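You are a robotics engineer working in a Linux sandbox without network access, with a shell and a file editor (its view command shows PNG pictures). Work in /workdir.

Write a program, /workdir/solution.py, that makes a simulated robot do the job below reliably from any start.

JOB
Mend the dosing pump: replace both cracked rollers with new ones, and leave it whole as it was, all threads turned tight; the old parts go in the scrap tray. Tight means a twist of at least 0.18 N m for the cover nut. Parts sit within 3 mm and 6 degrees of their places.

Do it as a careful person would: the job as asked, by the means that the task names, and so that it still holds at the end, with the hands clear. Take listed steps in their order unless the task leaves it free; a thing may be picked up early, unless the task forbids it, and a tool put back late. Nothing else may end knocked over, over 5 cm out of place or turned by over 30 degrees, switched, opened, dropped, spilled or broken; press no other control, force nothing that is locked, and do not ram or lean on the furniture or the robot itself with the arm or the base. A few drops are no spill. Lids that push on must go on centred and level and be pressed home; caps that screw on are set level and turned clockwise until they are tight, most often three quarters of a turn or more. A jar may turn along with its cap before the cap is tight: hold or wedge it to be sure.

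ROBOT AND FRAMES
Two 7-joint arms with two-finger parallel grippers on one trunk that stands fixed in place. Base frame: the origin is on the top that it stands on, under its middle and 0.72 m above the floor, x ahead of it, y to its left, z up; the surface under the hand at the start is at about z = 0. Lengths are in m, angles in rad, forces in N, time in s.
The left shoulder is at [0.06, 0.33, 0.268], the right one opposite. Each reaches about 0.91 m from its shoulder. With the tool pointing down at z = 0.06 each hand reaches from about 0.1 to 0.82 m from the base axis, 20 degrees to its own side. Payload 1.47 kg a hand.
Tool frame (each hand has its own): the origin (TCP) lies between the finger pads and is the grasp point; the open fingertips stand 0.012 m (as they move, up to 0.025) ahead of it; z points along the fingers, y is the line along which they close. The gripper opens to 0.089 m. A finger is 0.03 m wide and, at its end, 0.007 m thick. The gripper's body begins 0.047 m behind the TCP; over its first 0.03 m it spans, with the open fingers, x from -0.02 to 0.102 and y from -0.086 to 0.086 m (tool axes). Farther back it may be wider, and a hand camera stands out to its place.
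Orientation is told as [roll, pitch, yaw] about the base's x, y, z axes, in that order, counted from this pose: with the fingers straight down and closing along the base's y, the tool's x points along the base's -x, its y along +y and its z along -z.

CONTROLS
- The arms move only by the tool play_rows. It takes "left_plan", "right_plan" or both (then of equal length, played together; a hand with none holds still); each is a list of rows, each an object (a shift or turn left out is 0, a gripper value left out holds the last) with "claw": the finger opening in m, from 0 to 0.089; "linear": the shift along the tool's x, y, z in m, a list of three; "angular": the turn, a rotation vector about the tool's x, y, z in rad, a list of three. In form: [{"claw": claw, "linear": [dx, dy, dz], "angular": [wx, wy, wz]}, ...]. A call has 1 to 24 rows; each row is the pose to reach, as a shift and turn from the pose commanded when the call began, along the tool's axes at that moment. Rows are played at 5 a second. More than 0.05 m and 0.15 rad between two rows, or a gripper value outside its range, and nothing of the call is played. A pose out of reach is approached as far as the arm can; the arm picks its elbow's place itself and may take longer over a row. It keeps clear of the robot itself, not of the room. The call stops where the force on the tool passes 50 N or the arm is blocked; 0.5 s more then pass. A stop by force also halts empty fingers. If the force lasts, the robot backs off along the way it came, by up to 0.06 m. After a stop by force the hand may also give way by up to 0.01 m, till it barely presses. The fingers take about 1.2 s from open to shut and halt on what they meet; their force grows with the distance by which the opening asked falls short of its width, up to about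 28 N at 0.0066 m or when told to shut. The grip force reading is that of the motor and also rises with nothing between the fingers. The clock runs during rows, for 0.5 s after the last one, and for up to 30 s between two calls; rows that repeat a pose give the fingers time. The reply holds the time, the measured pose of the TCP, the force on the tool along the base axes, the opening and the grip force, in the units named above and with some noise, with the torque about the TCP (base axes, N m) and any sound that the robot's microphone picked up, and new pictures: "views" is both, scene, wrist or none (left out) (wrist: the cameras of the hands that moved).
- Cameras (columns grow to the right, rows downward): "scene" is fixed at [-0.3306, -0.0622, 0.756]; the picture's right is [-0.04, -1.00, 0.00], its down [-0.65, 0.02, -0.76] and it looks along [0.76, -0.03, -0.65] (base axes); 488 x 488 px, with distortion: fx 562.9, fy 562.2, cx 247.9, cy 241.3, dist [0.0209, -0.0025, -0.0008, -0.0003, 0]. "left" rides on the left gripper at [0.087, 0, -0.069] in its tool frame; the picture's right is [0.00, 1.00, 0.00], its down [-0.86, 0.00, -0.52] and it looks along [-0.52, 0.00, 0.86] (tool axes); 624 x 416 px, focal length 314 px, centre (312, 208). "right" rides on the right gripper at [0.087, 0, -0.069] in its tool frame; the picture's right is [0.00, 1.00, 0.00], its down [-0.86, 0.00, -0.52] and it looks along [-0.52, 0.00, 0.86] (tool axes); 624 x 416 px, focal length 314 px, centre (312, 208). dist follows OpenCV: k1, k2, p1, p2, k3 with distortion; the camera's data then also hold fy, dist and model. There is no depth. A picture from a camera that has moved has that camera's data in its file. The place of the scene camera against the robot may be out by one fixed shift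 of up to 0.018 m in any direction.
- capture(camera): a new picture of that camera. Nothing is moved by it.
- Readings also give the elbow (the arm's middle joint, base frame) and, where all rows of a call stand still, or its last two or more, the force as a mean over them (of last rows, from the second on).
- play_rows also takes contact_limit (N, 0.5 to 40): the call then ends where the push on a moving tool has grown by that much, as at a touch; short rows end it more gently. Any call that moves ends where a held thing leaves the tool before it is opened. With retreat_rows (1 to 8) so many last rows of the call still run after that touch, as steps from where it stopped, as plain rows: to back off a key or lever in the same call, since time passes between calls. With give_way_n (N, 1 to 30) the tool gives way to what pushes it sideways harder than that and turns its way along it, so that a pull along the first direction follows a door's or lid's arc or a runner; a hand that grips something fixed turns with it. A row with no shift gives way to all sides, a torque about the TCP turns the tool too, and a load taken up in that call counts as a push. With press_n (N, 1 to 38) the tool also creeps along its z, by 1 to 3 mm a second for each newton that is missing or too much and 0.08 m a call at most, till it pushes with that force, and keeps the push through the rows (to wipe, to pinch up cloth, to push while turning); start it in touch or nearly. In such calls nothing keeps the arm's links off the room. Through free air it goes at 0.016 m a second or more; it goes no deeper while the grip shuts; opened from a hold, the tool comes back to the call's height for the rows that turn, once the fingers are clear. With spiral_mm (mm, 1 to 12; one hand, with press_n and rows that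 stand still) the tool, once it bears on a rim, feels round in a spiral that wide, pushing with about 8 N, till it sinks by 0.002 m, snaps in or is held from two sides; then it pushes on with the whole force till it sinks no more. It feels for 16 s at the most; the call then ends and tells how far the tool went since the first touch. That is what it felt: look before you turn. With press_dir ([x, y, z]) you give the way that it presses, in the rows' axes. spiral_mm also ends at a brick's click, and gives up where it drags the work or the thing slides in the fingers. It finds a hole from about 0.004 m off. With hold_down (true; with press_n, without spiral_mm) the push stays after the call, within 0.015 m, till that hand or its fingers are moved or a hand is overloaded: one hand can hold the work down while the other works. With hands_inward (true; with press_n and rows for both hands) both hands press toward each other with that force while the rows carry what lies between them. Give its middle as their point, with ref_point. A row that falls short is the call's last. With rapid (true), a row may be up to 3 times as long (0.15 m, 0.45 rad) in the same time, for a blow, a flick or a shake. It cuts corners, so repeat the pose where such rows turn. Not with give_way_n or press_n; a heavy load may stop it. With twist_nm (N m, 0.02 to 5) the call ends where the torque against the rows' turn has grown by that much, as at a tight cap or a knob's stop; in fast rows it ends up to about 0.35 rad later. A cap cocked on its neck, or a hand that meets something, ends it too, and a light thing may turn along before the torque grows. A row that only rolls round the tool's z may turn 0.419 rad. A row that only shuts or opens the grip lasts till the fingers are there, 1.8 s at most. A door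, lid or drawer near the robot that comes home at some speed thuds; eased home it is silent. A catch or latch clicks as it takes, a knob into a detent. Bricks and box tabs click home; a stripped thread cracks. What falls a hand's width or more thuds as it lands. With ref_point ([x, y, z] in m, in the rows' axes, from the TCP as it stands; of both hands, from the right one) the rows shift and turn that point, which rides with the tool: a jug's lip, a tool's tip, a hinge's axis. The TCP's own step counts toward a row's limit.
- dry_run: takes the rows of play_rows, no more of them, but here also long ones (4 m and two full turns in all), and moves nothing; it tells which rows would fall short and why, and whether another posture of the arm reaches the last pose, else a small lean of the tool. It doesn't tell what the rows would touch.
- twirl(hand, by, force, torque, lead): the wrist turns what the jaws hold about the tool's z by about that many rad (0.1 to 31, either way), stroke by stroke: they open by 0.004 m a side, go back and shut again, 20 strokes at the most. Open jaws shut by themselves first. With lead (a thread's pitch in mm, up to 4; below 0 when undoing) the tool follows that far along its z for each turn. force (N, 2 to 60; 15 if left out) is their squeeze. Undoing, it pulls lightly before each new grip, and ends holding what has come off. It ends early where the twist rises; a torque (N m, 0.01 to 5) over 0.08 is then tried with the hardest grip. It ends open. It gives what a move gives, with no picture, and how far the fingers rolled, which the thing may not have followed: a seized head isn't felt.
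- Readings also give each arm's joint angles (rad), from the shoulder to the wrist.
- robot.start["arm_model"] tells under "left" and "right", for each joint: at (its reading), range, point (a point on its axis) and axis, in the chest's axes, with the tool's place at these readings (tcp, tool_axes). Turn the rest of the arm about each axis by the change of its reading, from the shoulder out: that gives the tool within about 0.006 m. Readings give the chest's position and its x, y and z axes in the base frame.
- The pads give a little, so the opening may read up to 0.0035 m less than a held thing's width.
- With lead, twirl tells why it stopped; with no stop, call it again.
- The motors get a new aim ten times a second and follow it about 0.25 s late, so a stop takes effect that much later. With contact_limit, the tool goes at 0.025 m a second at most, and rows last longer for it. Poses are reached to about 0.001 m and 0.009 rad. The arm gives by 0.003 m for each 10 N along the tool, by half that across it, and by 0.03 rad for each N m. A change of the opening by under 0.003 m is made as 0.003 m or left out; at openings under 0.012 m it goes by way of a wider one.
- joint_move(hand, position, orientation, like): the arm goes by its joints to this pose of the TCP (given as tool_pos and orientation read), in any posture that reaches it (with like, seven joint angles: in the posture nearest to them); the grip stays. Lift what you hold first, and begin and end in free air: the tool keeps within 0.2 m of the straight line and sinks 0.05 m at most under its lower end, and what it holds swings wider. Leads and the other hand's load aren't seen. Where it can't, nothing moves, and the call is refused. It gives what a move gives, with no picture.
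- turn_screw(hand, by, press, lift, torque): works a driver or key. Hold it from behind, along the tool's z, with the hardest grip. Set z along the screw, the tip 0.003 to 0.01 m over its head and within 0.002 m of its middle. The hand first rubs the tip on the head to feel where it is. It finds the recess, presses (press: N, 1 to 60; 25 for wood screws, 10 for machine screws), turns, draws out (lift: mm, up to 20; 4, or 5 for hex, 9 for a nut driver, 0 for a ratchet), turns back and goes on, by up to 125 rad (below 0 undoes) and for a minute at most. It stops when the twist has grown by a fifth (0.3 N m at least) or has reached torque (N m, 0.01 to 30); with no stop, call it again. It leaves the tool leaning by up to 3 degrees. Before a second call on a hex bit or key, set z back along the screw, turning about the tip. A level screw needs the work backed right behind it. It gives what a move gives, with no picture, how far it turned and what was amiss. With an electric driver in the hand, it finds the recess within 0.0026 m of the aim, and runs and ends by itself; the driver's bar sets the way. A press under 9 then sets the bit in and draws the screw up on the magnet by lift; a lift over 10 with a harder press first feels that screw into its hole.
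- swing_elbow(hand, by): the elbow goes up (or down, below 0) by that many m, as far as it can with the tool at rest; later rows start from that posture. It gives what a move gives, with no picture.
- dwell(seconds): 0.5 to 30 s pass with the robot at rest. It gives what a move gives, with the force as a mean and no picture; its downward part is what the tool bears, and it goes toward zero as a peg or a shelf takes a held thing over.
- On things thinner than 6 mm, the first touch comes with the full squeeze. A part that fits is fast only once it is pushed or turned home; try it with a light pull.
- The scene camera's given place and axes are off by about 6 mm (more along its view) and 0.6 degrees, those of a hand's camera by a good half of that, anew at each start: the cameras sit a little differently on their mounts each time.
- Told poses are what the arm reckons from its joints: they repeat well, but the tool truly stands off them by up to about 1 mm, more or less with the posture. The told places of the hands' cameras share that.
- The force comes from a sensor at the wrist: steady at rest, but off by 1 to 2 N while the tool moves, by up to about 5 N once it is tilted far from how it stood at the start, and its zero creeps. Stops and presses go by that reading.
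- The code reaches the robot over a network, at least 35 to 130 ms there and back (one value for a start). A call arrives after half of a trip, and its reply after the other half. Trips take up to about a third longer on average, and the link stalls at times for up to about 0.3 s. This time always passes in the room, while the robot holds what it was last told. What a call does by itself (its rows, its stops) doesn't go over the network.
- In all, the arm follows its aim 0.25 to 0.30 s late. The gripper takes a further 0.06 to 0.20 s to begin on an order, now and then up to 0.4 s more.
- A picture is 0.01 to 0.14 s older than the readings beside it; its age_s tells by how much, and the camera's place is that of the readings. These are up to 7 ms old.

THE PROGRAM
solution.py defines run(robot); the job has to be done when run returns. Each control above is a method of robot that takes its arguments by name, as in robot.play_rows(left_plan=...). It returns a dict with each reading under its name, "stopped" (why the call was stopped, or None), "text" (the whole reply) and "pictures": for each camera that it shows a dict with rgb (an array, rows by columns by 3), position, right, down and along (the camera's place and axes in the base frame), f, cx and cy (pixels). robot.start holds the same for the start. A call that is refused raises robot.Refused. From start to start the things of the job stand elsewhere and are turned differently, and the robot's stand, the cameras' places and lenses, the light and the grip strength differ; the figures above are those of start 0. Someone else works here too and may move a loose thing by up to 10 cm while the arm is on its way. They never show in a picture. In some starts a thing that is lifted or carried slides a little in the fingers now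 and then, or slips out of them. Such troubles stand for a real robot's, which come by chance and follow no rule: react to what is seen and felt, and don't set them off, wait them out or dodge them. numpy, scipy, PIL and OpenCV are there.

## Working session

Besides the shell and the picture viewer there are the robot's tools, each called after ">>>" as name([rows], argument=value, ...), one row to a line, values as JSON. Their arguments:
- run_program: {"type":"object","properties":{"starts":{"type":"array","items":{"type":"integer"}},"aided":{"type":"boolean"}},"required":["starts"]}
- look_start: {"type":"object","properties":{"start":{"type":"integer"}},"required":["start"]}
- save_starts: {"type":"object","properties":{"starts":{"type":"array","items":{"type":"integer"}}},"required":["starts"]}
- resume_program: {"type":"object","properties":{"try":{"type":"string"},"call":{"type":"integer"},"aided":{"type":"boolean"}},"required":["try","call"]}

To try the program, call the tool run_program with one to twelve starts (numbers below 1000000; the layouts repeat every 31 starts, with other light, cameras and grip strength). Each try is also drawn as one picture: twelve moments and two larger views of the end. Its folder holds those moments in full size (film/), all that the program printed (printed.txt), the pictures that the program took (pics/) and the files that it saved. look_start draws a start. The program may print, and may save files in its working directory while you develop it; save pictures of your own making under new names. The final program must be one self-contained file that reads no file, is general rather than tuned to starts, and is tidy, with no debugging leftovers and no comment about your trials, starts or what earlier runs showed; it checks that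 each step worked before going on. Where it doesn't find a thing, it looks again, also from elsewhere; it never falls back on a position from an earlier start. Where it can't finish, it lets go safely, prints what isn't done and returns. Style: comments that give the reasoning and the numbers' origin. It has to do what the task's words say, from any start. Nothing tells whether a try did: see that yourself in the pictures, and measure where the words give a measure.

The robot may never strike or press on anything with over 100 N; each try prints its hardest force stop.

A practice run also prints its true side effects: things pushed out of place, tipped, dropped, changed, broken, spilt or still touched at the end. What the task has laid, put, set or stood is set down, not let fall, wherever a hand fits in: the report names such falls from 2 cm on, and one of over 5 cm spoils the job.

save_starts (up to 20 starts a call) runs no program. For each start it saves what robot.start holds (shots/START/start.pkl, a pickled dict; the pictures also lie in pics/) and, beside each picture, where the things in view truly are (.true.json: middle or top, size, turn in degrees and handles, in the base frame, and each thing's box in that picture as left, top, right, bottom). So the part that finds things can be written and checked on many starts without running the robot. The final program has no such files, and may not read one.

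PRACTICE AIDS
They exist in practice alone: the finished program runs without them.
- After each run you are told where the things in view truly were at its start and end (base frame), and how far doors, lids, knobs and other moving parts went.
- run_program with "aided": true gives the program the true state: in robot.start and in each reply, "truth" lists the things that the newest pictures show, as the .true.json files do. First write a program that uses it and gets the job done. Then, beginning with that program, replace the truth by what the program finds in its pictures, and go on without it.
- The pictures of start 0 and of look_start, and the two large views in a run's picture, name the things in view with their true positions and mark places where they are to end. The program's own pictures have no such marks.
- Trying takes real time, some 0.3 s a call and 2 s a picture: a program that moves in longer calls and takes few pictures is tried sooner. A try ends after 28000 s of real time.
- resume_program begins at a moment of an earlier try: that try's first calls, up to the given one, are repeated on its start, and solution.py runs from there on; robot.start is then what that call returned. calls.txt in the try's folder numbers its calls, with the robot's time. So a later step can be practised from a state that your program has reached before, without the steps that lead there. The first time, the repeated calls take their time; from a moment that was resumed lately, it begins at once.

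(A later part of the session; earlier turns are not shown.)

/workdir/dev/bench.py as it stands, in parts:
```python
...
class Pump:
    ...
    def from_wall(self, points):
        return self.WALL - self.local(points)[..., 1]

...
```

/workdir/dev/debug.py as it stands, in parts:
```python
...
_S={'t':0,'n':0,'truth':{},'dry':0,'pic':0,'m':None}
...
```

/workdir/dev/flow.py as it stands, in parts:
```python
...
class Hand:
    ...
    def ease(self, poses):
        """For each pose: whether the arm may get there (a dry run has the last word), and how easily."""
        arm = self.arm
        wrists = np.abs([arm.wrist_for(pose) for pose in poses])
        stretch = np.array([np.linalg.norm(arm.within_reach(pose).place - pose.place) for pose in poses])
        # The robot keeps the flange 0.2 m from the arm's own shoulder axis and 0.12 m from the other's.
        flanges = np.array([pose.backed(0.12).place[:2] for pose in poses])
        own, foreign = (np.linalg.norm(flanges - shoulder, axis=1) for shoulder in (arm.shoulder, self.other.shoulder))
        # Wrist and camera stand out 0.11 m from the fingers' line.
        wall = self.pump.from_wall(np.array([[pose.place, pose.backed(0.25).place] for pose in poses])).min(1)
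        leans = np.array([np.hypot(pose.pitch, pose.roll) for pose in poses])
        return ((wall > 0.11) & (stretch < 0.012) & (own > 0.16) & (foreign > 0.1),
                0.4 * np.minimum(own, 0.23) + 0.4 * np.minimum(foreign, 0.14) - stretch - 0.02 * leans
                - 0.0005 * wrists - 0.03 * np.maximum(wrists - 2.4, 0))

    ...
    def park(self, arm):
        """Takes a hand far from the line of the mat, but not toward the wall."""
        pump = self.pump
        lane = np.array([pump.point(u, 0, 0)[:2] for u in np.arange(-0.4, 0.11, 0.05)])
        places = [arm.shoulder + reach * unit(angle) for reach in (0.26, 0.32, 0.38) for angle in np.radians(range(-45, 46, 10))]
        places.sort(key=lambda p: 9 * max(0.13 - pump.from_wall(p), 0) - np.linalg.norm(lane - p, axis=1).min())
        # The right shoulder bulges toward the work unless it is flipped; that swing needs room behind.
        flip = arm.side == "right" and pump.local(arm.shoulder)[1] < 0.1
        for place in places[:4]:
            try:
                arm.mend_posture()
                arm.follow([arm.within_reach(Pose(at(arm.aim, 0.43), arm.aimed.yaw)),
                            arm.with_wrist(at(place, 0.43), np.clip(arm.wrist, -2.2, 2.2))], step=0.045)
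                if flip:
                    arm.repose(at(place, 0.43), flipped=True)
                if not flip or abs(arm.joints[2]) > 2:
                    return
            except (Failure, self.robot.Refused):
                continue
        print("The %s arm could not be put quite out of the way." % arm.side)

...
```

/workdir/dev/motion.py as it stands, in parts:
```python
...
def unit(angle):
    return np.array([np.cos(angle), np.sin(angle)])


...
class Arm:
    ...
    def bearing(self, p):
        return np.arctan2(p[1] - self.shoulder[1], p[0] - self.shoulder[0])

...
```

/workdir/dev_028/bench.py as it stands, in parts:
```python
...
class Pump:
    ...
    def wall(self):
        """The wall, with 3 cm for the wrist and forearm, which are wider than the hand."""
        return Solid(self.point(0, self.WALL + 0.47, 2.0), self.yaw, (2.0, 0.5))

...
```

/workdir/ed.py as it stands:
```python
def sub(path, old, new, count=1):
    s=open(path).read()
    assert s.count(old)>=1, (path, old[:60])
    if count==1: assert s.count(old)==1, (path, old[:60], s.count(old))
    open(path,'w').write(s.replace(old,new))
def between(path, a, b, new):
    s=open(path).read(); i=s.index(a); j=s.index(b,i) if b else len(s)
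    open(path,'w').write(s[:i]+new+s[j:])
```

```bash
cd /workdir; sed -n 770,1109p dev/flow.py; cat dev/debug.py dev/lim.py dev/drop.py lg.sh
```

```text
    def gather(self, part):
        """Takes a part that lies anyhow."""
        for width, choices in any_grips(part.kind, part.lie):
            with suppress(NoWay):
                return self.lift_out(part, self.open_over(part, choices, width), width)
        raise NoWay("no grip on the %s has room" % part.name)

    def make_room(self, part):
        """Lays the nearest loose part elsewhere, if it stands within the room that a finger needs."""
        outline = np.vstack([solid.corners() for solid in part.solids()])
        gaps = {other: min(solid.beside(outline).min() for solid in other.solids())
                for other in self.parts if other is not part and other is not self.tray and other.where == "bench"}
        if min(gaps.values(), default=1) > 0.03:
            raise NoWay("nothing loose is in the way of the " + part.name)
        other = min(gaps, key=gaps.get)
        self.pick_up(other)
        self.empty_hand()

    def prise_out(self, part):
        """Takes a part from a tight corner."""
        kind = part.kind
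        if part.where == "bench":
            if not all(self.recognise(part, view) for view in self.looks([part.top + [0.09, 0, 0]], 0.3)):
                return part.lose()
            part.lie, part.where = Lie(part.top - [0, 0, kind.height / 2], turned(part.yaw)), "astray"
        foot = min(self.feet, key=lambda foot: foot.beside(part.place))
        away = at(unit(heading((part.place - foot.top)[:, None])), 0)
        for width, choices in any_grips(kind, part.lie):
            poses = self.tight_grips(part, [pose for pose, _ in choices], width, width + 0.008)[:6]
            # The robot's own outline of a foot is up to 3 mm wider than ours; the nearest pose that it allows is the best.
            for shift in np.linspace(0, 0.003, 5):
                with suppress(NoWay):
                    pose = self.approach([pose.moved_to(pose.place + shift * away) for pose in poses], HOVER, width + 0.008)
                    return self.lift_out(part, pose, width)
        raise NoWay("no grip on the %s has room" % part.name)

    def seize(self, part):
        """Takes a part that is neither in its seat nor lost, by the gentlest means that gets at it."""
        for means in (self.pick_up if part.where == "bench" else self.gather, self.make_room, self.prise_out):
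            with suppress(NoWay):
                return means(part)
        raise NoWay("the fingers cannot get at the " + part.name)

    def fetch(self, part):
        """Has the other hand bring a part that the working hand cannot get at."""
        self.change_hands()
        try:
            for _ in range(4):
                if part.where in ("bench", "astray", "lost"):
                    self.next_step(part)(part)
        finally:
            self.empty_hand()
            self.change_hands()

    def next_step(self, part):
        """The step from wherever the part is toward having it in the fingers or, from there, upright on the bench."""
        return {"pump": self.unscrew if part.kind is NUT else self.take_out, "bench": self.seize, "astray": self.seize,
                "lost": self.search, "hand": self.lay_aside}[part.where]

    def advance(self, part):
        try:
            self.next_step(part)(part)
        except NoWay:
            if part.where not in ("bench", "astray"):
                raise
            self.fetch(part)

    def set_down(self, pose, where):
        """Lowers the held part from over the pose until it stands, and lets go."""
        part = self.held
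        # The pose is for the bench itself; on the mat the part stands 3 mm sooner, having slid perhaps 10 mm sooner.
        self.lower(pose.moved_to(pose.place - [0, 0, 0.005]), 3, 0.010)
        short = self.arm.pose.place[2] - pose.place[2]
        if not -0.004 < short < 0.016:
            self.felt.append(Solid(at(pose.place, max(short, 0.01)), 0, (0.015, 0.015)))
            self.back_off(0.03)
            raise Failure("the %s does not come to stand where it should" % part.name)
        self.let_go(where)

    def standing_pose(self, place, yaw):
        """The pose that has the held part as upright as it can be, with it or a finger touching down at that place."""
        part = self.held
        pose = Pose(place, yaw, *part.lean)
        middle = pose.axes @ (part.offset - part.held_axes[:, 2] * part.kind.tall / 2)
        return pose.moved_to(place - at(middle, (self.outside(self.arm.width) @ pose.axes[2]).min()))

    def set_down_at(self, places, opening, back):
        """Goes to `back` short of the best of these (place, yaw, cost) for the held part, and returns that pose."""
        poses = [(self.standing_pose(place, yaw), cost) for place, yaw, cost in places]
        choices = [(pose, cost + 0.001 * abs(self.arm.wrist_for(pose) - self.arm.wrist)) for pose, cost in poses]
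        return self.approach(self.ranked(choices, opening, self.held), back)

    def lay_aside(self, part):
        places = [(spot, yaw, 0.05 * cost) for spot, along, cost in self.free_spots(part)
                  for yaw in (np.radians(range(0, 360, 20)) if part.kind.round else along - part.turn + np.array([0, np.pi]))]
        if not places:
            raise Failure("there is no room on the bench for the " + part.name)
        self.set_down(self.set_down_at(places, self.arm.width + 0.016, 0.025), "bench")
        part.floor = MAT * (part.top[2] - part.kind.tall > MAT / 2)
        if not part.true_grip:  # its place in the fingers told no height
            part.top[2], part.floor = part.kind.tall + MAT / 2, None
        if part.overturned:  # stood up, it may have toppled again or be upside down
            part.where = "lost"

    def empty_hand(self):
        """Lays down what the hand still holds: on a free spot or, failing that, on whatever is right under it."""
        try:
            if self.held:
                self.lay_aside(self.held)
        except (Failure, self.robot.Refused):
            if self.held:
                self.lower(self.arm.aimed.at_height(0.02), 3)
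                self.let_go("lost")

    def scrap(self, part):
        """Sets an old roller down in the tray, whose floor is 4 mm thick."""
        tray = self.tray
        for _ in range(4):
            places = [(tray.top + turned(tray.yaw) @ [x, y, 0.004 - TRAY.tall], yaw, 0.01 * np.hypot(x, y))
                      for x in np.linspace(-0.045, 0.045, 5) for y in np.linspace(-0.03, 0.03, 3)
                      for yaw in np.radians(range(0, 360, 30))]
            pose = self.set_down_at(places, self.arm.width + 0.013, 0.11)
            seen = settle(self.look(), TRAY, tray.top, tray.yaw, (8, 4, 3))
            if seen.share > 0.45 and np.linalg.norm(seen.top - tray.top) < 0.006:
                self.go([pose.backed(0.035)])
                self.set_down(pose, "tray")
                return self.check_scrapped(part)
            self.find_tray()
        raise Failure("the scrap tray is never where it was last seen")

    def in_tray(self, part):
        tray = self.tray
        return Solid(tray.top, tray.yaw, TRAY.half).beside(part.place) < 0 and part.place[2] < tray.top[2] + 0.005

    def check_scrapped(self, part):
        """Makes sure, if need be from other sides, that the roller has stayed in the tray."""
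        if not self.shows(part, part.top, part.yaw):
            self.search(part)
            if not self.in_tray(part):
                raise Failure("the %s is not in the scrap tray" % part.name)
            part.top, part.where = at(part.place, 0.031), "tray"

    # -------- putting in

    def check_grip(self, part):
        """A part that has slid in the fingers would miss its pin; in a true grip it is seen within 1.5 mm."""
        pose = self.arm.pose
        top = pose.place + pose.axes @ part.offset
        seen = settle(self.look(), part.kind, top, pose.yaw + part.turn, (12, 6, 3))
        if seen.share > 0.6 and np.linalg.norm(seen.top - top) > 0.0035:
            raise Failure("the %s has slid in the fingers" % part.name)

    def put_in(self, part):
        """Lowers the held part onto its pins, shaft or studs, down to its seat; a nut to where its thread begins."""
        lift = THREAD * (part.kind is NUT)
        pose = self.approach(self.seat_poses(part, lift), part.rise)
        self.check_grip(part)
        self.arm.heard = ""
        short = self.lower(pose.backed(-0.002), 4, 0.005) - 0.002
        for _ in range(2):
            if short > 0.0025:  # it stands on a tip; the chamfers lead in from 1.5 mm, a spiral from 4 mm
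                self.arm.press(6, 5, spiral_mm=4)
                self.check_load()
                short = self.arm.pose.place[2] - pose.place[2]
        # On a tip a part stands 6 mm high or more; in its seat it may seem 3 mm high if the mat was misjudged.
        if short > 0.0045 or (part.kind is CAP and not self.snap()):
            self.go([pose.backed(part.rise)], step=0.005)
            raise Failure("the %s does not go home" % part.name)
        self.let_go("pump")
        self.check_seat(part, lift)

    def snap(self):
        """Presses ever harder until the snap is heard."""
        for force in (12, 18, 24):
            self.arm.press(force, 8)
            self.check_load()
            if "snap" in self.arm.heard:
                return True
        return False

    def check_seat(self, part, lift=0.0):
        """Makes sure, if need be from other sides, that the part has stayed where it was let go."""
        part.top, part.yaw = part.seat + [0, 0, lift], part.seat_yaw
        if not self.shows(part, part.top, part.yaw):
            self.search(part)
            if part.where != "pump":
                raise Failure("the %s is not in its seat" % part.name)

    # -------- the nuts

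    def reach_for(self, nut):
        """Takes the open fingers to a nut on its stud. Returns the wrist's angles at the clockwise and the other end."""
        self.lower_round(nut, self.approach(self.seat_poses(nut, nut.top[2] - nut.seat[2]), HOVER, NUT.width + 0.012))
        ends = [self.arm.wrist - self.arm.free_roll(way) for way in (1, -1)]
        if ends[1] - ends[0] < 1.0:
            raise Failure("the hand has no room to turn at the nut")
        return ends

    def regrip(self, nut, wrist):
        """Opens by 4 mm a side, rolls back to that wrist angle and shuts again."""
        if self.held:
            self.held, nut.where = None, "pump"
            self.arm.grip(NUT.width + 0.008)
        self.arm.roll(self.arm.wrist - wrist)
        self.close_on(nut)

    def screw(self, nut, angle, **options):
        nut.top[2] -= self.arm.roll(angle, LEAD, **options) * LEAD / (2 * np.pi)

    def unscrew(self, nut):
        clockwise, anticlockwise = self.reach_for(nut)
        for _ in range(80):
            self.regrip(nut, clockwise)
            self.screw(nut, self.arm.wrist - anticlockwise)
            risen = nut.top[2] - nut.seat[2]
            if risen > THREAD + 0.0002:
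                here = self.arm.aimed
                if not self.back_off(0.004, step=0.001, contact_limit=5):
                    self.back_off(nut.rise, step=0.005)
                    return
                self.go([here])
            if risen > 2 * THREAD:
                break
        self.let_go("pump")
        nut.top = nut.seat + [0, 0, THREAD / 2]
        raise Failure("the nut does not come off")

    def wind_up(self, nut, end, zero, twists):
        """Turns on in steps, noting the twist after each, until the nut is tight, the stroke ends or nothing bears.

        Tight is the 0.18 N m asked for and three times a reading's noise, thrice over. The pads let the nut
        slip at 0.3 to 0.45 N m, so with a weak grip ten steps of slipping over 0.23 N m have to do.
        """
        idle = 0
        for _ in range(int((self.arm.wrist - end) / 0.15)):
            self.screw(nut, 0.15)
            twists.append(self.arm.read("ft_torque")[2] - zero)
            over = lambda least: sum(twist > least for twist in twists)
            if over(0.28) >= 3 or (over(0.23) >= 3 and over(0.15) >= 10):
                return True
            idle = 0 if twists[-1] > 0.1 else idle + 1
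            if idle > 7:
                break
        return False

    def tighten(self, nut):
        clockwise, anticlockwise = self.reach_for(nut)
        zero, twists = np.mean([self.robot.dwell(seconds=0.5)[self.arm.side + "_ft_torque"][2] for _ in range(3)]), []
        for _ in range(80):
            self.regrip(nut, anticlockwise)
            bears = max(twists[-3:], default=0) > 0.1
            if not bears:
                self.screw(nut, self.arm.wrist - clockwise, twist_nm=0.1)
            if (bears or self.arm.reply["stopped"]) and self.wind_up(nut, clockwise, zero, twists):
                self.let_go("pump")
                return self.check_seat(nut)
            if nut.top[2] < nut.seat[2] - 0.002:
                break
        self.let_go("pump")
        nut.top = nut.seat + [0, 0, THREAD / 2]
        raise Failure("the nut turns without getting tight")

    # -------- whole steps

    def remove(self, part):
        for _ in range(14):
            self.advance(part)
            if part.where == "bench":
                return
        raise Failure("the %s cannot be laid away" % part.name)

    def discard(self, part):
        for _ in range(14):
            if part.where == "hand":
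                return self.scrap(part)
            try:
                self.advance(part)
            except NoWay:  # one that has fallen into a corner of the tray may as well stay there
                if not self.in_tray(part):
                    raise
                part.top, part.where = at(part.place, 0.031), "tray"
                return None
        raise Failure("the %s cannot be gripped" % part.name)

    def fit(self, part):
        for _ in range(14):
            if part.where == "hand" and part.true_grip:
                part.true_grip = False  # if this fails, the next try begins with a new grip
                self.put_in(part)
                return self.tighten(part) if part.kind is NUT else None
            self.advance(part)
        raise Failure("the %s cannot be gripped from above" % part.name)

    def attempt(self, step, *arguments):
        """Does a step, and again from the state that it was left in if it fails."""
        for left in range(4, -1, -1):
            try:
                return step(*arguments)
            except (Failure, self.robot.Refused) as why:
                if not left:
                    raise
                print("Trying again:", why)

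    def prepare(self):
        """The left hand, which starts over the work, does the job unless a nut lies beyond its reach."""
        side = self.arm.aim[1]
        self.attempt(self.find_pump, [(0.25, side), (0.25, side - 0.15), (0.4, side - 0.1), (0.3, side + 0.2), (0.5, side + 0.1)])
        if max(np.linalg.norm(top[:2] - self.arm.shoulder) for _, top, _ in self.pump.marks()) > 0.69:
            self.change_hands()
            self.main_arm = self.arm
            self.attempt(self.find_pump, [self.pump.point(u, v, 0) for u, v in ((-0.03, -0.02), (0.05, 0), (-0.1, 0.05))])
        else:
            self.park(self.other)
        self.attempt(self.measure_pump)
        self.list_parts()
        self.survey()
        return ([(self.remove, part) for part in self.nuts + [self.cover, self.cap, self.bar]]
                + [(self.discard, part) for part in self.old_rollers]
                + [(self.fit, part) for part in self.new_rollers + [self.bar, self.cap, self.cover] + self.nuts])

    def leave(self):
        self.empty_hand()
        self.withdraw()


def run(robot):
    mechanic, steps = Mechanic(robot), None
    try:
        steps = mechanic.prepare()
        while steps:
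            mechanic.attempt(*steps[0])
            del steps[0]
        print("The pump is mended.")
    except (Failure, robot.Refused) as why:
        print("Stopped:", why)
        print("Not done:", ", ".join("%s %s" % (step.__name__, part.name) for step, part in steps) if steps else "the whole job")
    try:
        mechanic.leave()
    except (Failure, robot.Refused) as why:
        print("The hand could not be taken clear:", why)

# ---- practice only: logging and hard limits on a try ----
import time as _time, traceback as _tb, json as _json
GUARD_N,GUARD_S=globals().get('GUARD_N',900),globals().get('GUARD_S',1800)
class _Abort(BaseException): pass
_S={'t':0,'n':0,'truth':{},'dry':0,'pic':0,'m':None}
def _log(*a): print('[%d %.0fs]'%(_S['n'],_S['t']),*a)
def _r(x,k=1000,d=1): return np.round(np.asarray(x,float)*k,d).tolist()
import os as _os, random as _random
_START=int((re.findall(r'start(\d+)',_os.getcwd()) or [0])[0]); _RND=_random.Random(_START)
DROP=globals().get('DROP',lambda part,n,rnd:False)   # whether the n-th carry of this part is dropped
def _maybe_drop(kw):
    m=_S['m']; part=getattr(m,'held',None)
    if not part or 'press_n' in kw: return False
    key=[x for x in kw if 'plan' in x][0]; rows=kw[key]; c=_S.get('carry')
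    if c is None or c['grip'] is not part.held_axes: c=_S['carry']={'grip':part.held_axes,'z':m.arm.aim[2],'left':None}
    for j,row in enumerate(rows):
        z=(m.arm.aim+m.arm.aim_axes@np.array(row.get('linear',[0,0,0.])))[2]
        if c['left'] is None and z>c['z']+0.03:
            part.carries=getattr(part,'carries',0)+1
            c['left']=_RND.randint(0,14) if DROP(part,part.carries,_RND) else 1e9
        if c['left'] is not None:
            c['left']-=1
            if c['left']<0:
                c['left']=1e9; rows=[dict(r) for r in (rows+rows[-1:]*4)[:min(j+5,24)]]
                for r in rows[j:]: r['claw']=min(m.arm.width+0.012,0.089)
                kw[key]=rows; _log('  TESTDROP',part.name,'z',_r(z)); return True
    return False
class _Guard:
    def __init__(s,robot,calls,secs):
        s._r=robot; s._calls=calls; s._end=_time.time()+secs; s.start=robot.start; s.Refused=robot.Refused
    def __getattr__(s,k):
        f=getattr(s._r,k)
        def g(*a,**kw):
            _S['n']+=1
            if _S['n']>s._calls or _time.time()>s._end: raise _Abort()
            dropped=k=='play_rows' and _maybe_drop(kw)
            try:
                r=f(*a,**kw)
                if dropped:
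                    _S['n']+=1; key=[x for x in kw if 'plan' in x][0]; r=f(**{key:[{'claw':0.0}]}); r['stopped']='test drop'
            except s.Refused as e: _log('REFUSED',k,e); raise
            _S['t']=r.get('t',_S['t'])
            if 'truth' in r and k=='capture': _S['truth']=r['truth']
            if k=='dry_run':
                _S['dry']+=1
                if 'short' in r['text']: _log('  dry',len(list(kw.values())[0]),r['text'][26:190])
            elif k=='capture':
                m=_S['m']; _log('  pic',_json.dumps({'p':_r(m.arm.pose.place,1,4),'o':_r(m.arm.read('orientation'),1,3),'w':m.arm.width}))
            else:
                if k in('swing_elbow','joint_move'): _log('  ',k,r[kw['hand']+'_joint angles'])
                sd=_S['m'].arm.side; t=r['text']; heard=[l for l in t.split('\n') if 'heard' in l or 'reach' in l]
                if r['stopped'] or heard: _log('  ',k,{a:b for a,b in kw.items() if 'plan' not in a},str(r['stopped'])[:75 if 'as much as' in str(r['stopped']) else 200],heard,'p',_r(r[sd+'_tool_pos']),'F',r[sd+'_contact_force'],'w',r[sd+'_grip_width'])
            return r
        return g
_NAME={'nut':'cover nut','cover':'pump cover','rotor cap':'rotor cap','rotor bar':'rotor bar','cracked roller':'cracked roller','new roller':'roller','scrap tray':'scrap tray'}
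def _true(part,top=None):
    top=part.top if top is None else top
    T=[t for t in _S['truth'] if t['name']==_NAME[part.name]]
    if not T: return 'no truth'
    t=min(T,key=lambda t:np.linalg.norm(np.array(t['centre'][:2])-top[:2]))
    return 'err %s tilt %s dyaw %.0f'%(_r(top-at(t['centre'],t['foot_top_z'][1])),t['tilt'],np.degrees(wrap(2*(part.yaw-np.radians(t['yaw'])+(np.pi/2 if part.kind in(COVER,TRAY) else 0)))/2))
def _wrap(cls,name,post=None,pre=True):
    f=getattr(cls,name,None)
    if f is None: return
    def g(self,*a,**kw):
        if pre: _log(name,*[x.name for x in a if isinstance(x,Part)])
        try: r=f(self,*a,**kw)
        except Failure as e:
            if pre: _log(' FAIL',name,e)
            raise
        if post:
            try: o=post(self,r,*a)
            except Exception as e: o='logerr %r'%e
            if not isinstance(o,str) or o: _log(' ',name,'->',str(o).replace('np.float64',''))
        return r
    setattr(cls,name,g)
def _pumperr(m,r,*a):
    T=[t for t in _S['truth'] if t['name']=='pump cover']
    return _r(m.pump.place),round(m.pump.yaw,3),'err',[(_r(m.pump.place-t['centre'][:2]),round(wrap(m.pump.yaw-np.radians(t['yaw'])),3)) for t in T],'mount',_r(m.arm.mount,1,4),'gains',_r(m.arm.gains,1,3),m.arm.side
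_wrap(Mechanic,'find_pump',_pumperr); _wrap(Mechanic,'measure_pump',_pumperr)
_wrap(Mechanic,'park',lambda m,r,a:(a.side,_r(a.pose.place),a.read('joint angles').tolist()))
_wrap(Mechanic,'survey',lambda m,r:[(_r(p.top,1000,0),_true(p)) for p in [m.tray]+m.new_rollers])
_wrap(Mechanic,'recognise',lambda m,r,p,v:(r,_r(p.top),_true(p)),False)
_wrap(Mechanic,'approach',lambda m,r,*a:(_r(r[0],1000,0),round(np.degrees(wrap(r[1]))),round(r[2],2),round(r[3],2),'room',_r(np.ravel(m.room([r],hand_points(m.arm.width),_S.get('skip'))),1000,0),'q',m.arm.read('joint angles').round(1).tolist()),False)
_settle=settle
def settle(view,kind,top,yaw,reaches=(7,4,3)):
    import sys
    r=_settle(view,kind,top,yaw,reaches); fn=sys._getframe(1).f_code.co_name
    if fn!='sightings':
        p=sys._getframe(1).f_locals.get('part'); p=_S['m'].tray if kind is TRAY else p
        _log('  seen',fn,_r(r.top-top),round(r.share,2),_true(p,top) if p else '')
    return r
_wrap(Mechanic,'close_on',lambda m,r,p,*a:(_r(p.offset),_true(p),m.arm.width) if p.kind is not NUT or p.top[2]<.05 else '',False)
_wrap(Mechanic,'free_spots',lambda m,r,p:[(_r(a[:2],1000,0),round(np.degrees(b))) for a,b,c in r[:3]],False)
#,lambda m,r:m.read('joint angles').round(1).tolist() if 'elbow' in m.reply['text'][:60] else '',False)
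_wrap(Mechanic,'lower',lambda m,r,*a:(_r(r),'F',m.arm.read('contact_force').tolist()),False)
_wrap(Mechanic,'reach_for',lambda m,r,*a:_r(r,1,2),False)
_wrap(Mechanic,'wind_up',lambda m,r,*a:(r,round(a[2],2),_r(a[3],1,2),_r(m.arm.pose.place),_r(a[0].top[2])),False)
_wrap(Arm,'roll',lambda m,r,*a:(round(r,2),'z',_r(m.pose.place[2]),'F',m.read('contact_force').tolist(),'T',m.read('ft_torque')[2],'w',m.width) if m.width<0.03 and abs(r)>.16 else '',False)
for _n in ('search','take_out','pick_up','lay_aside','scrap','put_in','fetch','unscrew','tighten','leave','gather','make_room','prise_out'): _wrap(Mechanic,_n)
_wrap(Mechanic,'examine',lambda m,r,p,v,ray:(len(v),_r(r.middle,1000,0),'tilt',round(np.degrees(r.tilt)),'merit',round(r.merit,2),_true(p,r.middle)),False)
_wrap(Mechanic,'suspects',lambda m,r,p,v:[(_r(l,1000,0),round(q,2)) for q,l,_ in r[:4]],False)
_wrap(Mechanic,'search',lambda m,r,p:(p.where,_r(p.place)),False)
_wrap(Mechanic,'tight_grips',lambda m,r,p,ps,w,o:(w,o,len(r),_r(m.margins(p,r[:5],w,o)) if r else ''),False)
_rk=Mechanic.ranked
def _rk2(self,c,o,skip=None,**k):
    _S['skip']=skip; t=_time.process_time(); r=_rk(self,c,o,skip,**k); _log('  ranked',len(r),'of',len(c),'%.1f s'%(_time.process_time()-t)); return r
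Mechanic.ranked=_rk2
_init=Mechanic.__init__
def _i(self,robot): _init(self,robot); _S['m']=self
Mechanic.__init__=_i
_run=run
def run(robot):
    import signal,sys,io
    def _al(*a): raise _Abort()
    try:
        signal.signal(signal.SIGALRM,_al); signal.alarm(GUARD_S+120)
    except Exception as e: print('no alarm',e)
    t=_time.time(); out=sys.stdout; buf=open('log.txt','w',buffering=1); sys.stdout=buf
    try: _run(_Guard(robot,GUARD_N,GUARD_S))
    except _Abort: print('GUARD ABORT')
    except Exception: print('CRASH',_tb.format_exc())
    sys.stdout=out; buf.close()
    L=open('log.txt').read().split('\n')
    key=[l[:170] for l in L if not l.startswith('[') and l]
    print('\n'.join(key[-10:])); print('calls %d dry %d robot %.0f s wall %.0f s'%(_S['n'],_S['dry'],_S['t'],_time.time()-t))
GUARD_N,GUARD_S=1000,1900
GUARD_N,GUARD_S=1300,1700
def DROP(part,n,rnd): return n<=2 and rnd.random()<0.2
#!/bin/bash
grep -v "pic {" runs/$1/log.txt | awk '/ dry /{n++; if(n>2) next} !/ dry /{n=0} 1' | cut -c1-200
```

```bash
cd /workdir; ls runs | tail -30; ./lg.sh 037_start258 | head -30; cat dev/e14.py; cat dev/e13.py
```

```text
031_start251
031_start253
031_start255
031_start256
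031_start258
031_start260
031_start261
031_start262
032_start238
033_start238
034_start238
035_start238
036_start238
037_start207
037_start218
037_start228
037_start238
037_start253
037_start257
037_start264
037_start265
037_start266
037_start267
037_start268
037_start271
038_start207
039_start207
040_start207
041_start238
042_start218
def run(robot):
    m=Mechanic.__new__(Mechanic); _S['m']=m
    robot.start.setdefault('arm_model',{s:{'point':[[0.06,0.33*k,0]]} for s,k in (('left',1),('right',-1))})
    Mechanic.__init__(m,robot); arm=m.arm
    print(robot.start['text'])
    robot.capture(camera='scene')
    r=m.other; r.mend_posture()
    r.follow([Pose(np.array([.35,-.2,.5]),0.0)])
    r.follow([Pose(np.array([.35,-.1,.55]),np.radians(-70),-0.6)]); robot.capture(camera='right')
    r.follow([Pose(np.array([.35,-.1,.55]),np.radians(-70),-1.0)]); robot.capture(camera='right')
GUARD_N,GUARD_S=700,800
def run(robot):
    m=Mechanic.__new__(Mechanic); _S['m']=m
    robot.start.setdefault('arm_model',{s:{'point':[[0.06,0.33*k,0]]} for s,k in (('left',1),('right',-1))})
    Mechanic.__init__(m,robot); arm=m.arm; out=[]
    arm.grip(0.026); L=[str(arm.joints)+str(m.other.joints)]
    base=Pose(np.array([.084,-.238,.040]),np.radians(237),-.35)
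    def short(p,n):
        ps=[p.backed(0.15)]+[p.backed(b) for b in np.linspace(0.045,0,n)]
        t=robot.dry_run(left_plan=arm.rows_to(ps))['text']; mm=re.search(r'short: rows? (\d+).*short by ([\d.]+)',t)
        if not mm: return '  ok'
        k=int(mm.group(1)); return '%4.0f'%(1000*(np.linalg.norm(ps[k-1].place-p.place)+float(mm.group(2))))
    for n in (2,16):
        for dy in (6,3,0,-3):
            L.append('n%d dy%2d '%(n,dy)+' '.join(short(base.moved_to(base.place+[dx/1000,dy/1000,0]),n) for dx in (-9,-6,-3,0,3,6,9)))
    open('scan.txt','w').write('\n'.join(L)+'\n')
GUARD_N,GUARD_S=700,800grep: runs/037_start258/log.txt: No such file or directory
```

```bash
cd /workdir; for d in runs/0[23]*; do [ -f $d/log.txt ] && grep -H -m1 "park ->" $d/log.txt | cut -c1-200; done | sed 's#runs/##; s#/log.txt##' | awk '{split($1,a,"start"); split(a[2],b,":"); print b[1]%31, $0}' | sort -n | awk '!s[$1]++'; for d in runs/0[23]*; do [ -f $d/log.txt ] && grep -H -m1 "measure_pump ->" $d/log.txt | cut -c1-110; done | sed 's#runs/##; s#/log.txt##' | awk '{split($1,a,"start"); split(a[2],b,":"); print b[1]%31, $0}' | sort -n | awk '!s[$1]++'
```

```text
0 023_start124:[6 11s]   park -> ('right', [328.4, -598.5, 430.5], [2.112, 0.279, -2.946, 1.737, 0.049, 1.681, -0.054])
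1 028_start218:[6 13s]   park -> ('right', [328.4, -599.2, 430.2], [2.105, 0.279, -2.944, 1.738, 0.056, 1.677, -0.051])
2 025_start157:[6 11s]   park -> ('right', [328.5, -598.2, 430.3], [2.108, 0.284, -2.944, 1.745, 0.052, 1.672, -0.051])
3 026_start158:[10 15s]   park -> ('right', [328.6, -598.0, 430.3], [2.112, 0.283, -2.946, 1.744, 0.051, 1.676, -0.051])
4 023_start128:[6 10s]   park -> ('right', [328.7, -598.8, 430.1], [2.105, 0.279, -2.944, 1.74, 0.058, 1.677, -0.054])
5 026_start160:[5 7s]   park -> ('left', [272.8, 181.2, 429.8], [0.586, -0.654, 0.014, 2.025, 0.007, 1.772, -2.21])
6 023_start130:[9 12s]   park -> ('right', [328.2, -598.9, 430.0], [2.11, 0.283, -2.951, 1.744, 0.058, 1.674, -0.059])
7 023_start131:[6 11s]   park -> ('right', [328.6, -598.5, 429.7], [2.119, 0.283, -2.953, 1.745, 0.049, 1.672, -0.051])
8 023_start132:[6 11s]   park -> ('right', [328.4, -599.0, 429.9], [2.108, 0.278, -2.946, 1.738, 0.056, 1.679, -0.051])
9 026_start164:[5 7s]   park -> ('left', [272.9, 181.6, 429.4], [0.588, -0.653, 0.009, 2.025, 0.01, 1.773, -2.211])
10 026_start165:[5 7s]   park -> ('right', [309.0, -200.5, 429.7], [0.539, -0.593, -0.035, 1.99, -0.023, 1.742, -2.218])
11 023_start135:[6 10s]   park -> ('right', [328.8, -598.5, 429.5], [2.115, 0.281, -2.953, 1.744, 0.056, 1.674, -0.054])
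12 023_start136:[6 12s]   park -> ('right', [328.8, -599.0, 429.8], [2.105, 0.281, -2.946, 1.744, 0.058, 1.674, -0.058])
13 026_start168:[7 13s]   park -> ('right', [328.3, -599.0, 429.9], [2.115, 0.284, -2.953, 1.745, 0.056, 1.67, -0.052])
14 023_start138:[6 10s]   park -> ('right', [328.1, -598.9, 429.7], [2.119, 0.279, -2.955, 1.74, 0.054, 1.677, -0.054])
15 023_start139:[6 10s]   park -> ('right', [328.1, -598.6, 430.2], [2.117, 0.279, -2.955, 1.738, 0.054, 1.679, -0.052])
16 022_start109:[5 8s]   park -> ('left', [272.5, 181.2, 430.1], [0.536, -0.654, 0.044, 2.023, 0.026, 1.773, -2.236])
17 027_start203:[6 11s]   park -> ('right', [329.1, -598.3, 430.1], [2.121, 0.279, -2.951, 1.74, 0.049, 1.677, -0.049])
18 027_start204:[6 12s]   park -> ('right', [328.8, -598.9, 429.5], [2.117, 0.281, -2.951, 1.742, 0.051, 1.674, -0.047])
19 023_start143:[6 11s]   park -> ('right', [328.6, -599.1, 430.1], [2.114, 0.278, -2.951, 1.737, 0.052, 1.679, -0.049])
20 027_start206:[7 15s]   park -> ('right', [328.7, -598.8, 429.5], [2.114, 0.281, -2.95, 1.744, 0.052, 1.674, -0.051])
21 022_start114:[6 11s]   park -> ('right', [329.2, -598.1, 430.5], [2.115, 0.281, -2.948, 1.74, 0.051, 1.677, -0.045])
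22 027_start208:[6 11s]   park -> ('right', [328.6, -598.7, 429.9], [2.112, 0.281, -2.95, 1.742, 0.054, 1.676, -0.054])
23 037_start271:[8 10s]   park -> ('left', [272.3, 181.0, 429.9], [0.653, -0.654, -0.026, 2.025, -0.012, 1.772, -2.18])
24 023_start148:[6 11s]   park -> ('right', [328.7, -598.5, 430.1], [2.121, 0.278, -2.953, 1.738, 0.049, 1.679, -0.049])
25 027_start211:[6 11s]   park -> ('right', [328.8, -598.7, 430.3], [2.119, 0.279, -2.953, 1.74, 0.052, 1.677, -0.051])
26 027_start212:[7 14s]   park -> ('right', [328.3, -598.4, 430.1], [2.108, 0.279, -2.946, 1.74, 0.056, 1.679, -0.051])
27 027_start213:[6 11s]   park -> ('right', [328.8, -599.0, 430.1], [2.108, 0.281, -2.944, 1.74, 0.052, 1.676, -0.052])
28 027_start214:[6 11s]   park -> ('right', [328.5, -598.7, 429.8], [2.115, 0.283, -2.951, 1.744, 0.054, 1.674, -0.051])
29 022_start122:[6 10s]   park -> ('right', [329.0, -598.7, 430.3], [2.11, 0.276, -2.944, 1.735, 0.052, 1.681, -0.049])
30 027_start216:[6 11s]   park -> ('right', [329.1, -598.7, 430.4], [2.114, 0.279, -2.948, 1.74, 0.052, 1.676, -0.051])
0 023_start124:[13 22s]   measure_pump -> ([362.4, -203.6], 5.502, 'err', [([0.4, 0.4], (0.005))], 
1 028_start218:[13 24s]   measure_pump -> ([162.0, -100.3], -1.571, 'err', [([0.0, -0.3], (-0.001))
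2 025_start157:[13 21s]   measure_pump -> ([261.5, -149.7], -1.571, 'err', [([-0.5, 0.3], (-0.0))],
3 026_start158:[17 26s]   measure_pump -> ([361.4, -203.6], -0.783, 'err', [([-0.6, 0.4], (0.002))]
4 023_start128:[13 21s]   measure_pump -> ([262.4, -150.2], -1.568, 'err', [([0.4, -0.2], (0.002))]
5 026_start160:[21 41s]   measure_pump -> ([362.5, -274.3], 5.501, 'err', [([0.5, -0.3], (0.003))],
6 023_start130:[16 23s]   measure_pump -> ([362.2, -202.0], -0.789, 'err', [([0.2, 2.0], (-0.004))]
7 023_start131:[13 21s]   measure_pump -> ([262.3, -150.3], -1.569, 'err', [([0.3, -0.3], (0.002))]
8 023_start132:[13 21s]   measure_pump -> ([261.8, -150.3], -1.569, 'err', [([-0.2, -0.3], (0.002))
9 026_start164:[21 40s]   measure_pump -> ([362.3, -274.3], -0.783, 'err', [([0.3, -0.3], (0.002))]
10 026_start165:[13 23s]   measure_pump -> ([150.8, 37.4], 3.141, 'err', [([0.8, -0.6], (-0.001))], 
11 023_start135:[13 21s]   measure_pump -> ([261.8, -250.5], -1.572, 'err', [([-0.2, -0.5], (-0.001)
12 023_start136:[13 23s]   measure_pump -> ([211.8, -200.3], -1.563, 'err', [([-0.2, -0.3], (0.008))
13 026_start168:[14 23s]   measure_pump -> ([261.6, -149.8], -1.57, 'err', [([-0.4, 0.2], (0.001))],
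14 023_start138:[13 20s]   measure_pump -> ([210.4, -199.0], -1.57, 'err', [([-1.6, 1.0], (0.0))], '
15 023_start139:[13 20s]   measure_pump -> ([211.5, -200.2], -1.568, 'err', [([-0.5, -0.2], (0.003))
16 022_start109:[21 35s]   measure_pump -> ([361.5, -274.6], 5.496, 'err', [([-0.5, -0.6], (-0.002))
17 027_start203:[13 21s]   measure_pump -> ([262.1, -149.7], -1.566, 'err', [([0.1, 0.3], (0.005))],
18 027_start204:[13 22s]   measure_pump -> ([262.1, -150.3], -1.566, 'err', [([0.1, -0.3], (0.005))]
19 023_start143:[13 21s]   measure_pump -> ([262.3, -149.3], -1.573, 'err', [([0.3, 0.7], (-0.003))]
20 027_start206:[14 25s]   measure_pump -> ([211.7, -149.3], -1.573, 'err', [([-0.3, 0.7], (-0.003))
21 022_start114:[13 21s]   measure_pump -> ([161.8, -150.5], -1.571, 'err', [([-0.2, -0.5], (0.0))],
22 027_start208:[13 22s]   measure_pump -> ([261.3, -250.4], -1.574, 'err', [([-0.7, -0.4], (-0.003)
23 037_start271:[26 46s]   measure_pump -> ([362.7, -274.5], 5.497, 'err', [([0.7, -0.5], (-0.001))]
24 023_start148:[13 21s]   measure_pump -> ([262.2, -149.2], -1.563, 'err', [([0.2, 0.8], (0.008))],
25 027_start211:[13 22s]   measure_pump -> ([263.1, -150.2], -1.568, 'err', [([1.1, -0.2], (0.003))]
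26 027_start212:[14 25s]   measure_pump -> ([261.9, -149.4], -1.571, 'err', [([-0.1, 0.6], (0.0))], 
27 027_start213:[13 21s]   measure_pump -> ([262.3, -150.0], -1.564, 'err', [([0.3, -0.0], (0.006))]
28 027_start214:[13 22s]   measure_pump -> ([261.4, -148.6], -1.565, 'err', [([-0.6, 1.4], (0.005))]
29 022_start122:[13 20s]   measure_pump -> ([161.6, -149.5], -1.575, 'err', [([-0.4, 0.5], (-0.005))
30 027_start216:[13 21s]   measure_pump -> ([212.1, -200.3], -1.57, 'err', [([0.1, -0.3], (0.001))],
```

```bash
cd /workdir; cp -r dev dev_042; cat > e_3.py <<'EOF'
from ed import *
sub('dev/flow.py','''                0.4 * np.minimum(own, 0.23) + 0.4 * np.minimum(foreign, 0.14) - stretch - 0.02 * leans
''','''                0.4 * np.minimum(own, 0.23) + 1.5 * np.minimum(own, 0.205) + 0.4 * np.minimum(foreign, 0.14)
                - stretch - 0.02 * leans
''')
sub('dev/flow.py','''        # The robot keeps the flange 0.2 m from the arm's own shoulder axis and 0.12 m from the other's.
''','''        # The robot keeps the flange 0.12 m from the other shoulder's axis; nearer than 0.2 m to its own, it lays the elbow down.
''')
between('dev/flow.py','''        places = [arm.shoulder + reach * unit(angle) for reach in (0.26''','''        # The right shoulder bulges''','''
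        def cost(place):
            elbow = place - 0.42 * unit(arm.bearing(place))  # at this height it stands that far back from the hand
            too_near = (0.13 - pump.from_wall(place), min(0.1, pump.from_wall(arm.shoulder)) - pump.from_wall(elbow))
            return 9 * np.maximum(too_near, 0).sum() - np.linalg.norm(lane - place, axis=1).min()

        places = sorted((arm.shoulder + reach * unit(angle)
                         for reach, angle in product((0.26, 0.32, 0.38), np.radians(range(-45, 46, 10)))), key=cost)
''')
sub('dev/flow.py','"""Takes a hand far from the line of the mat, but not toward the wall."""','"""Takes a hand far from the line of the mat, but neither it nor its elbow toward the wall."""')
sub('dev/debug.py','''                sd=_S['m'].arm.side; t=r['text'];''','''                for l in r['text'].split('\\n'):
                    if 'leant' in l: print('LEANT',_S['n'],l)
                for sd in ('left','right'):
                    if sd+'_elbow' in r and r[sd+'_elbow'][2]<_S.get('elbow',(9,))[0]: _S['elbow']=(r[sd+'_elbow'][2],sd,_S['n'])
                sd=_S['m'].arm.side; t=r['text'];''')
sub('dev/debug.py','''print('calls %d dry %d robot %.0f s wall %.0f s'%(_S['n'],_S['dry'],_S['t'],_time.time()-t))''','''print('calls %d dry %d robot %.0f s wall %.0f s'%(_S['n'],_S['dry'],_S['t'],_time.time()-t),'elbow',_S.get('elbow'))''')
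EOF
cat ed.py; python3 e_3.py; grep -n -A26 "def park" dev/flow.py; ./build.sh dev/lim.py
```

```text
def sub(path, old, new, count=1):
    s=open(path).read()
    assert s.count(old)>=1, (path, old[:60])
    if count==1: assert s.count(old)==1, (path, old[:60], s.count(old))
    open(path,'w').write(s.replace(old,new))
def between(path, a, b, new):
    s=open(path).read(); i=s.index(a); j=s.index(b,i) if b else len(s)
    open(path,'w').write(s[:i]+new+s[j:])
365:    def park(self, arm):
366-        """Takes a hand far from the line of the mat, but neither it nor its elbow toward the wall."""
367-        pump = self.pump
368-        lane = np.array([pump.point(u, 0, 0)[:2] for u in np.arange(-0.4, 0.11, 0.05)])
369-
370-        def cost(place):
371-            elbow = place - 0.42 * unit(arm.bearing(place))  # at this height it stands that far back from the hand
372-            too_near = (0.13 - pump.from_wall(place), min(0.1, pump.from_wall(arm.shoulder)) - pump.from_wall(elbow))
373-            return 9 * np.maximum(too_near, 0).sum() - np.linalg.norm(lane - place, axis=1).min()
374-
375-        places = sorted((arm.shoulder + reach * unit(angle)
376-                         for reach, angle in product((0.26, 0.32, 0.38), np.radians(range(-45, 46, 10)))), key=cost)
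377-        # The right shoulder bulges toward the work unless it is flipped; that swing needs room behind.
378-        flip = arm.side == "right" and pump.local(arm.shoulder)[1] < 0.1
379-        for place in places[:4]:
380-            try:
381-                arm.mend_posture()
382-                arm.follow([arm.within_reach(Pose(at(arm.aim, 0.43), arm.aimed.yaw)),
383-                            arm.with_wrist(at(place, 0.43), np.clip(arm.wrist, -2.2, 2.2))], step=0.045)
384-                if flip:
385-                    arm.repose(at(place, 0.43), flipped=True)
386-                if not flip or abs(arm.joints[2]) > 2:
387-                    return
388-            except (Failure, self.robot.Refused):
389-                continue
390-        print("The %s arm could not be put quite out of the way." % arm.side)
391-
2176 solution.py
```

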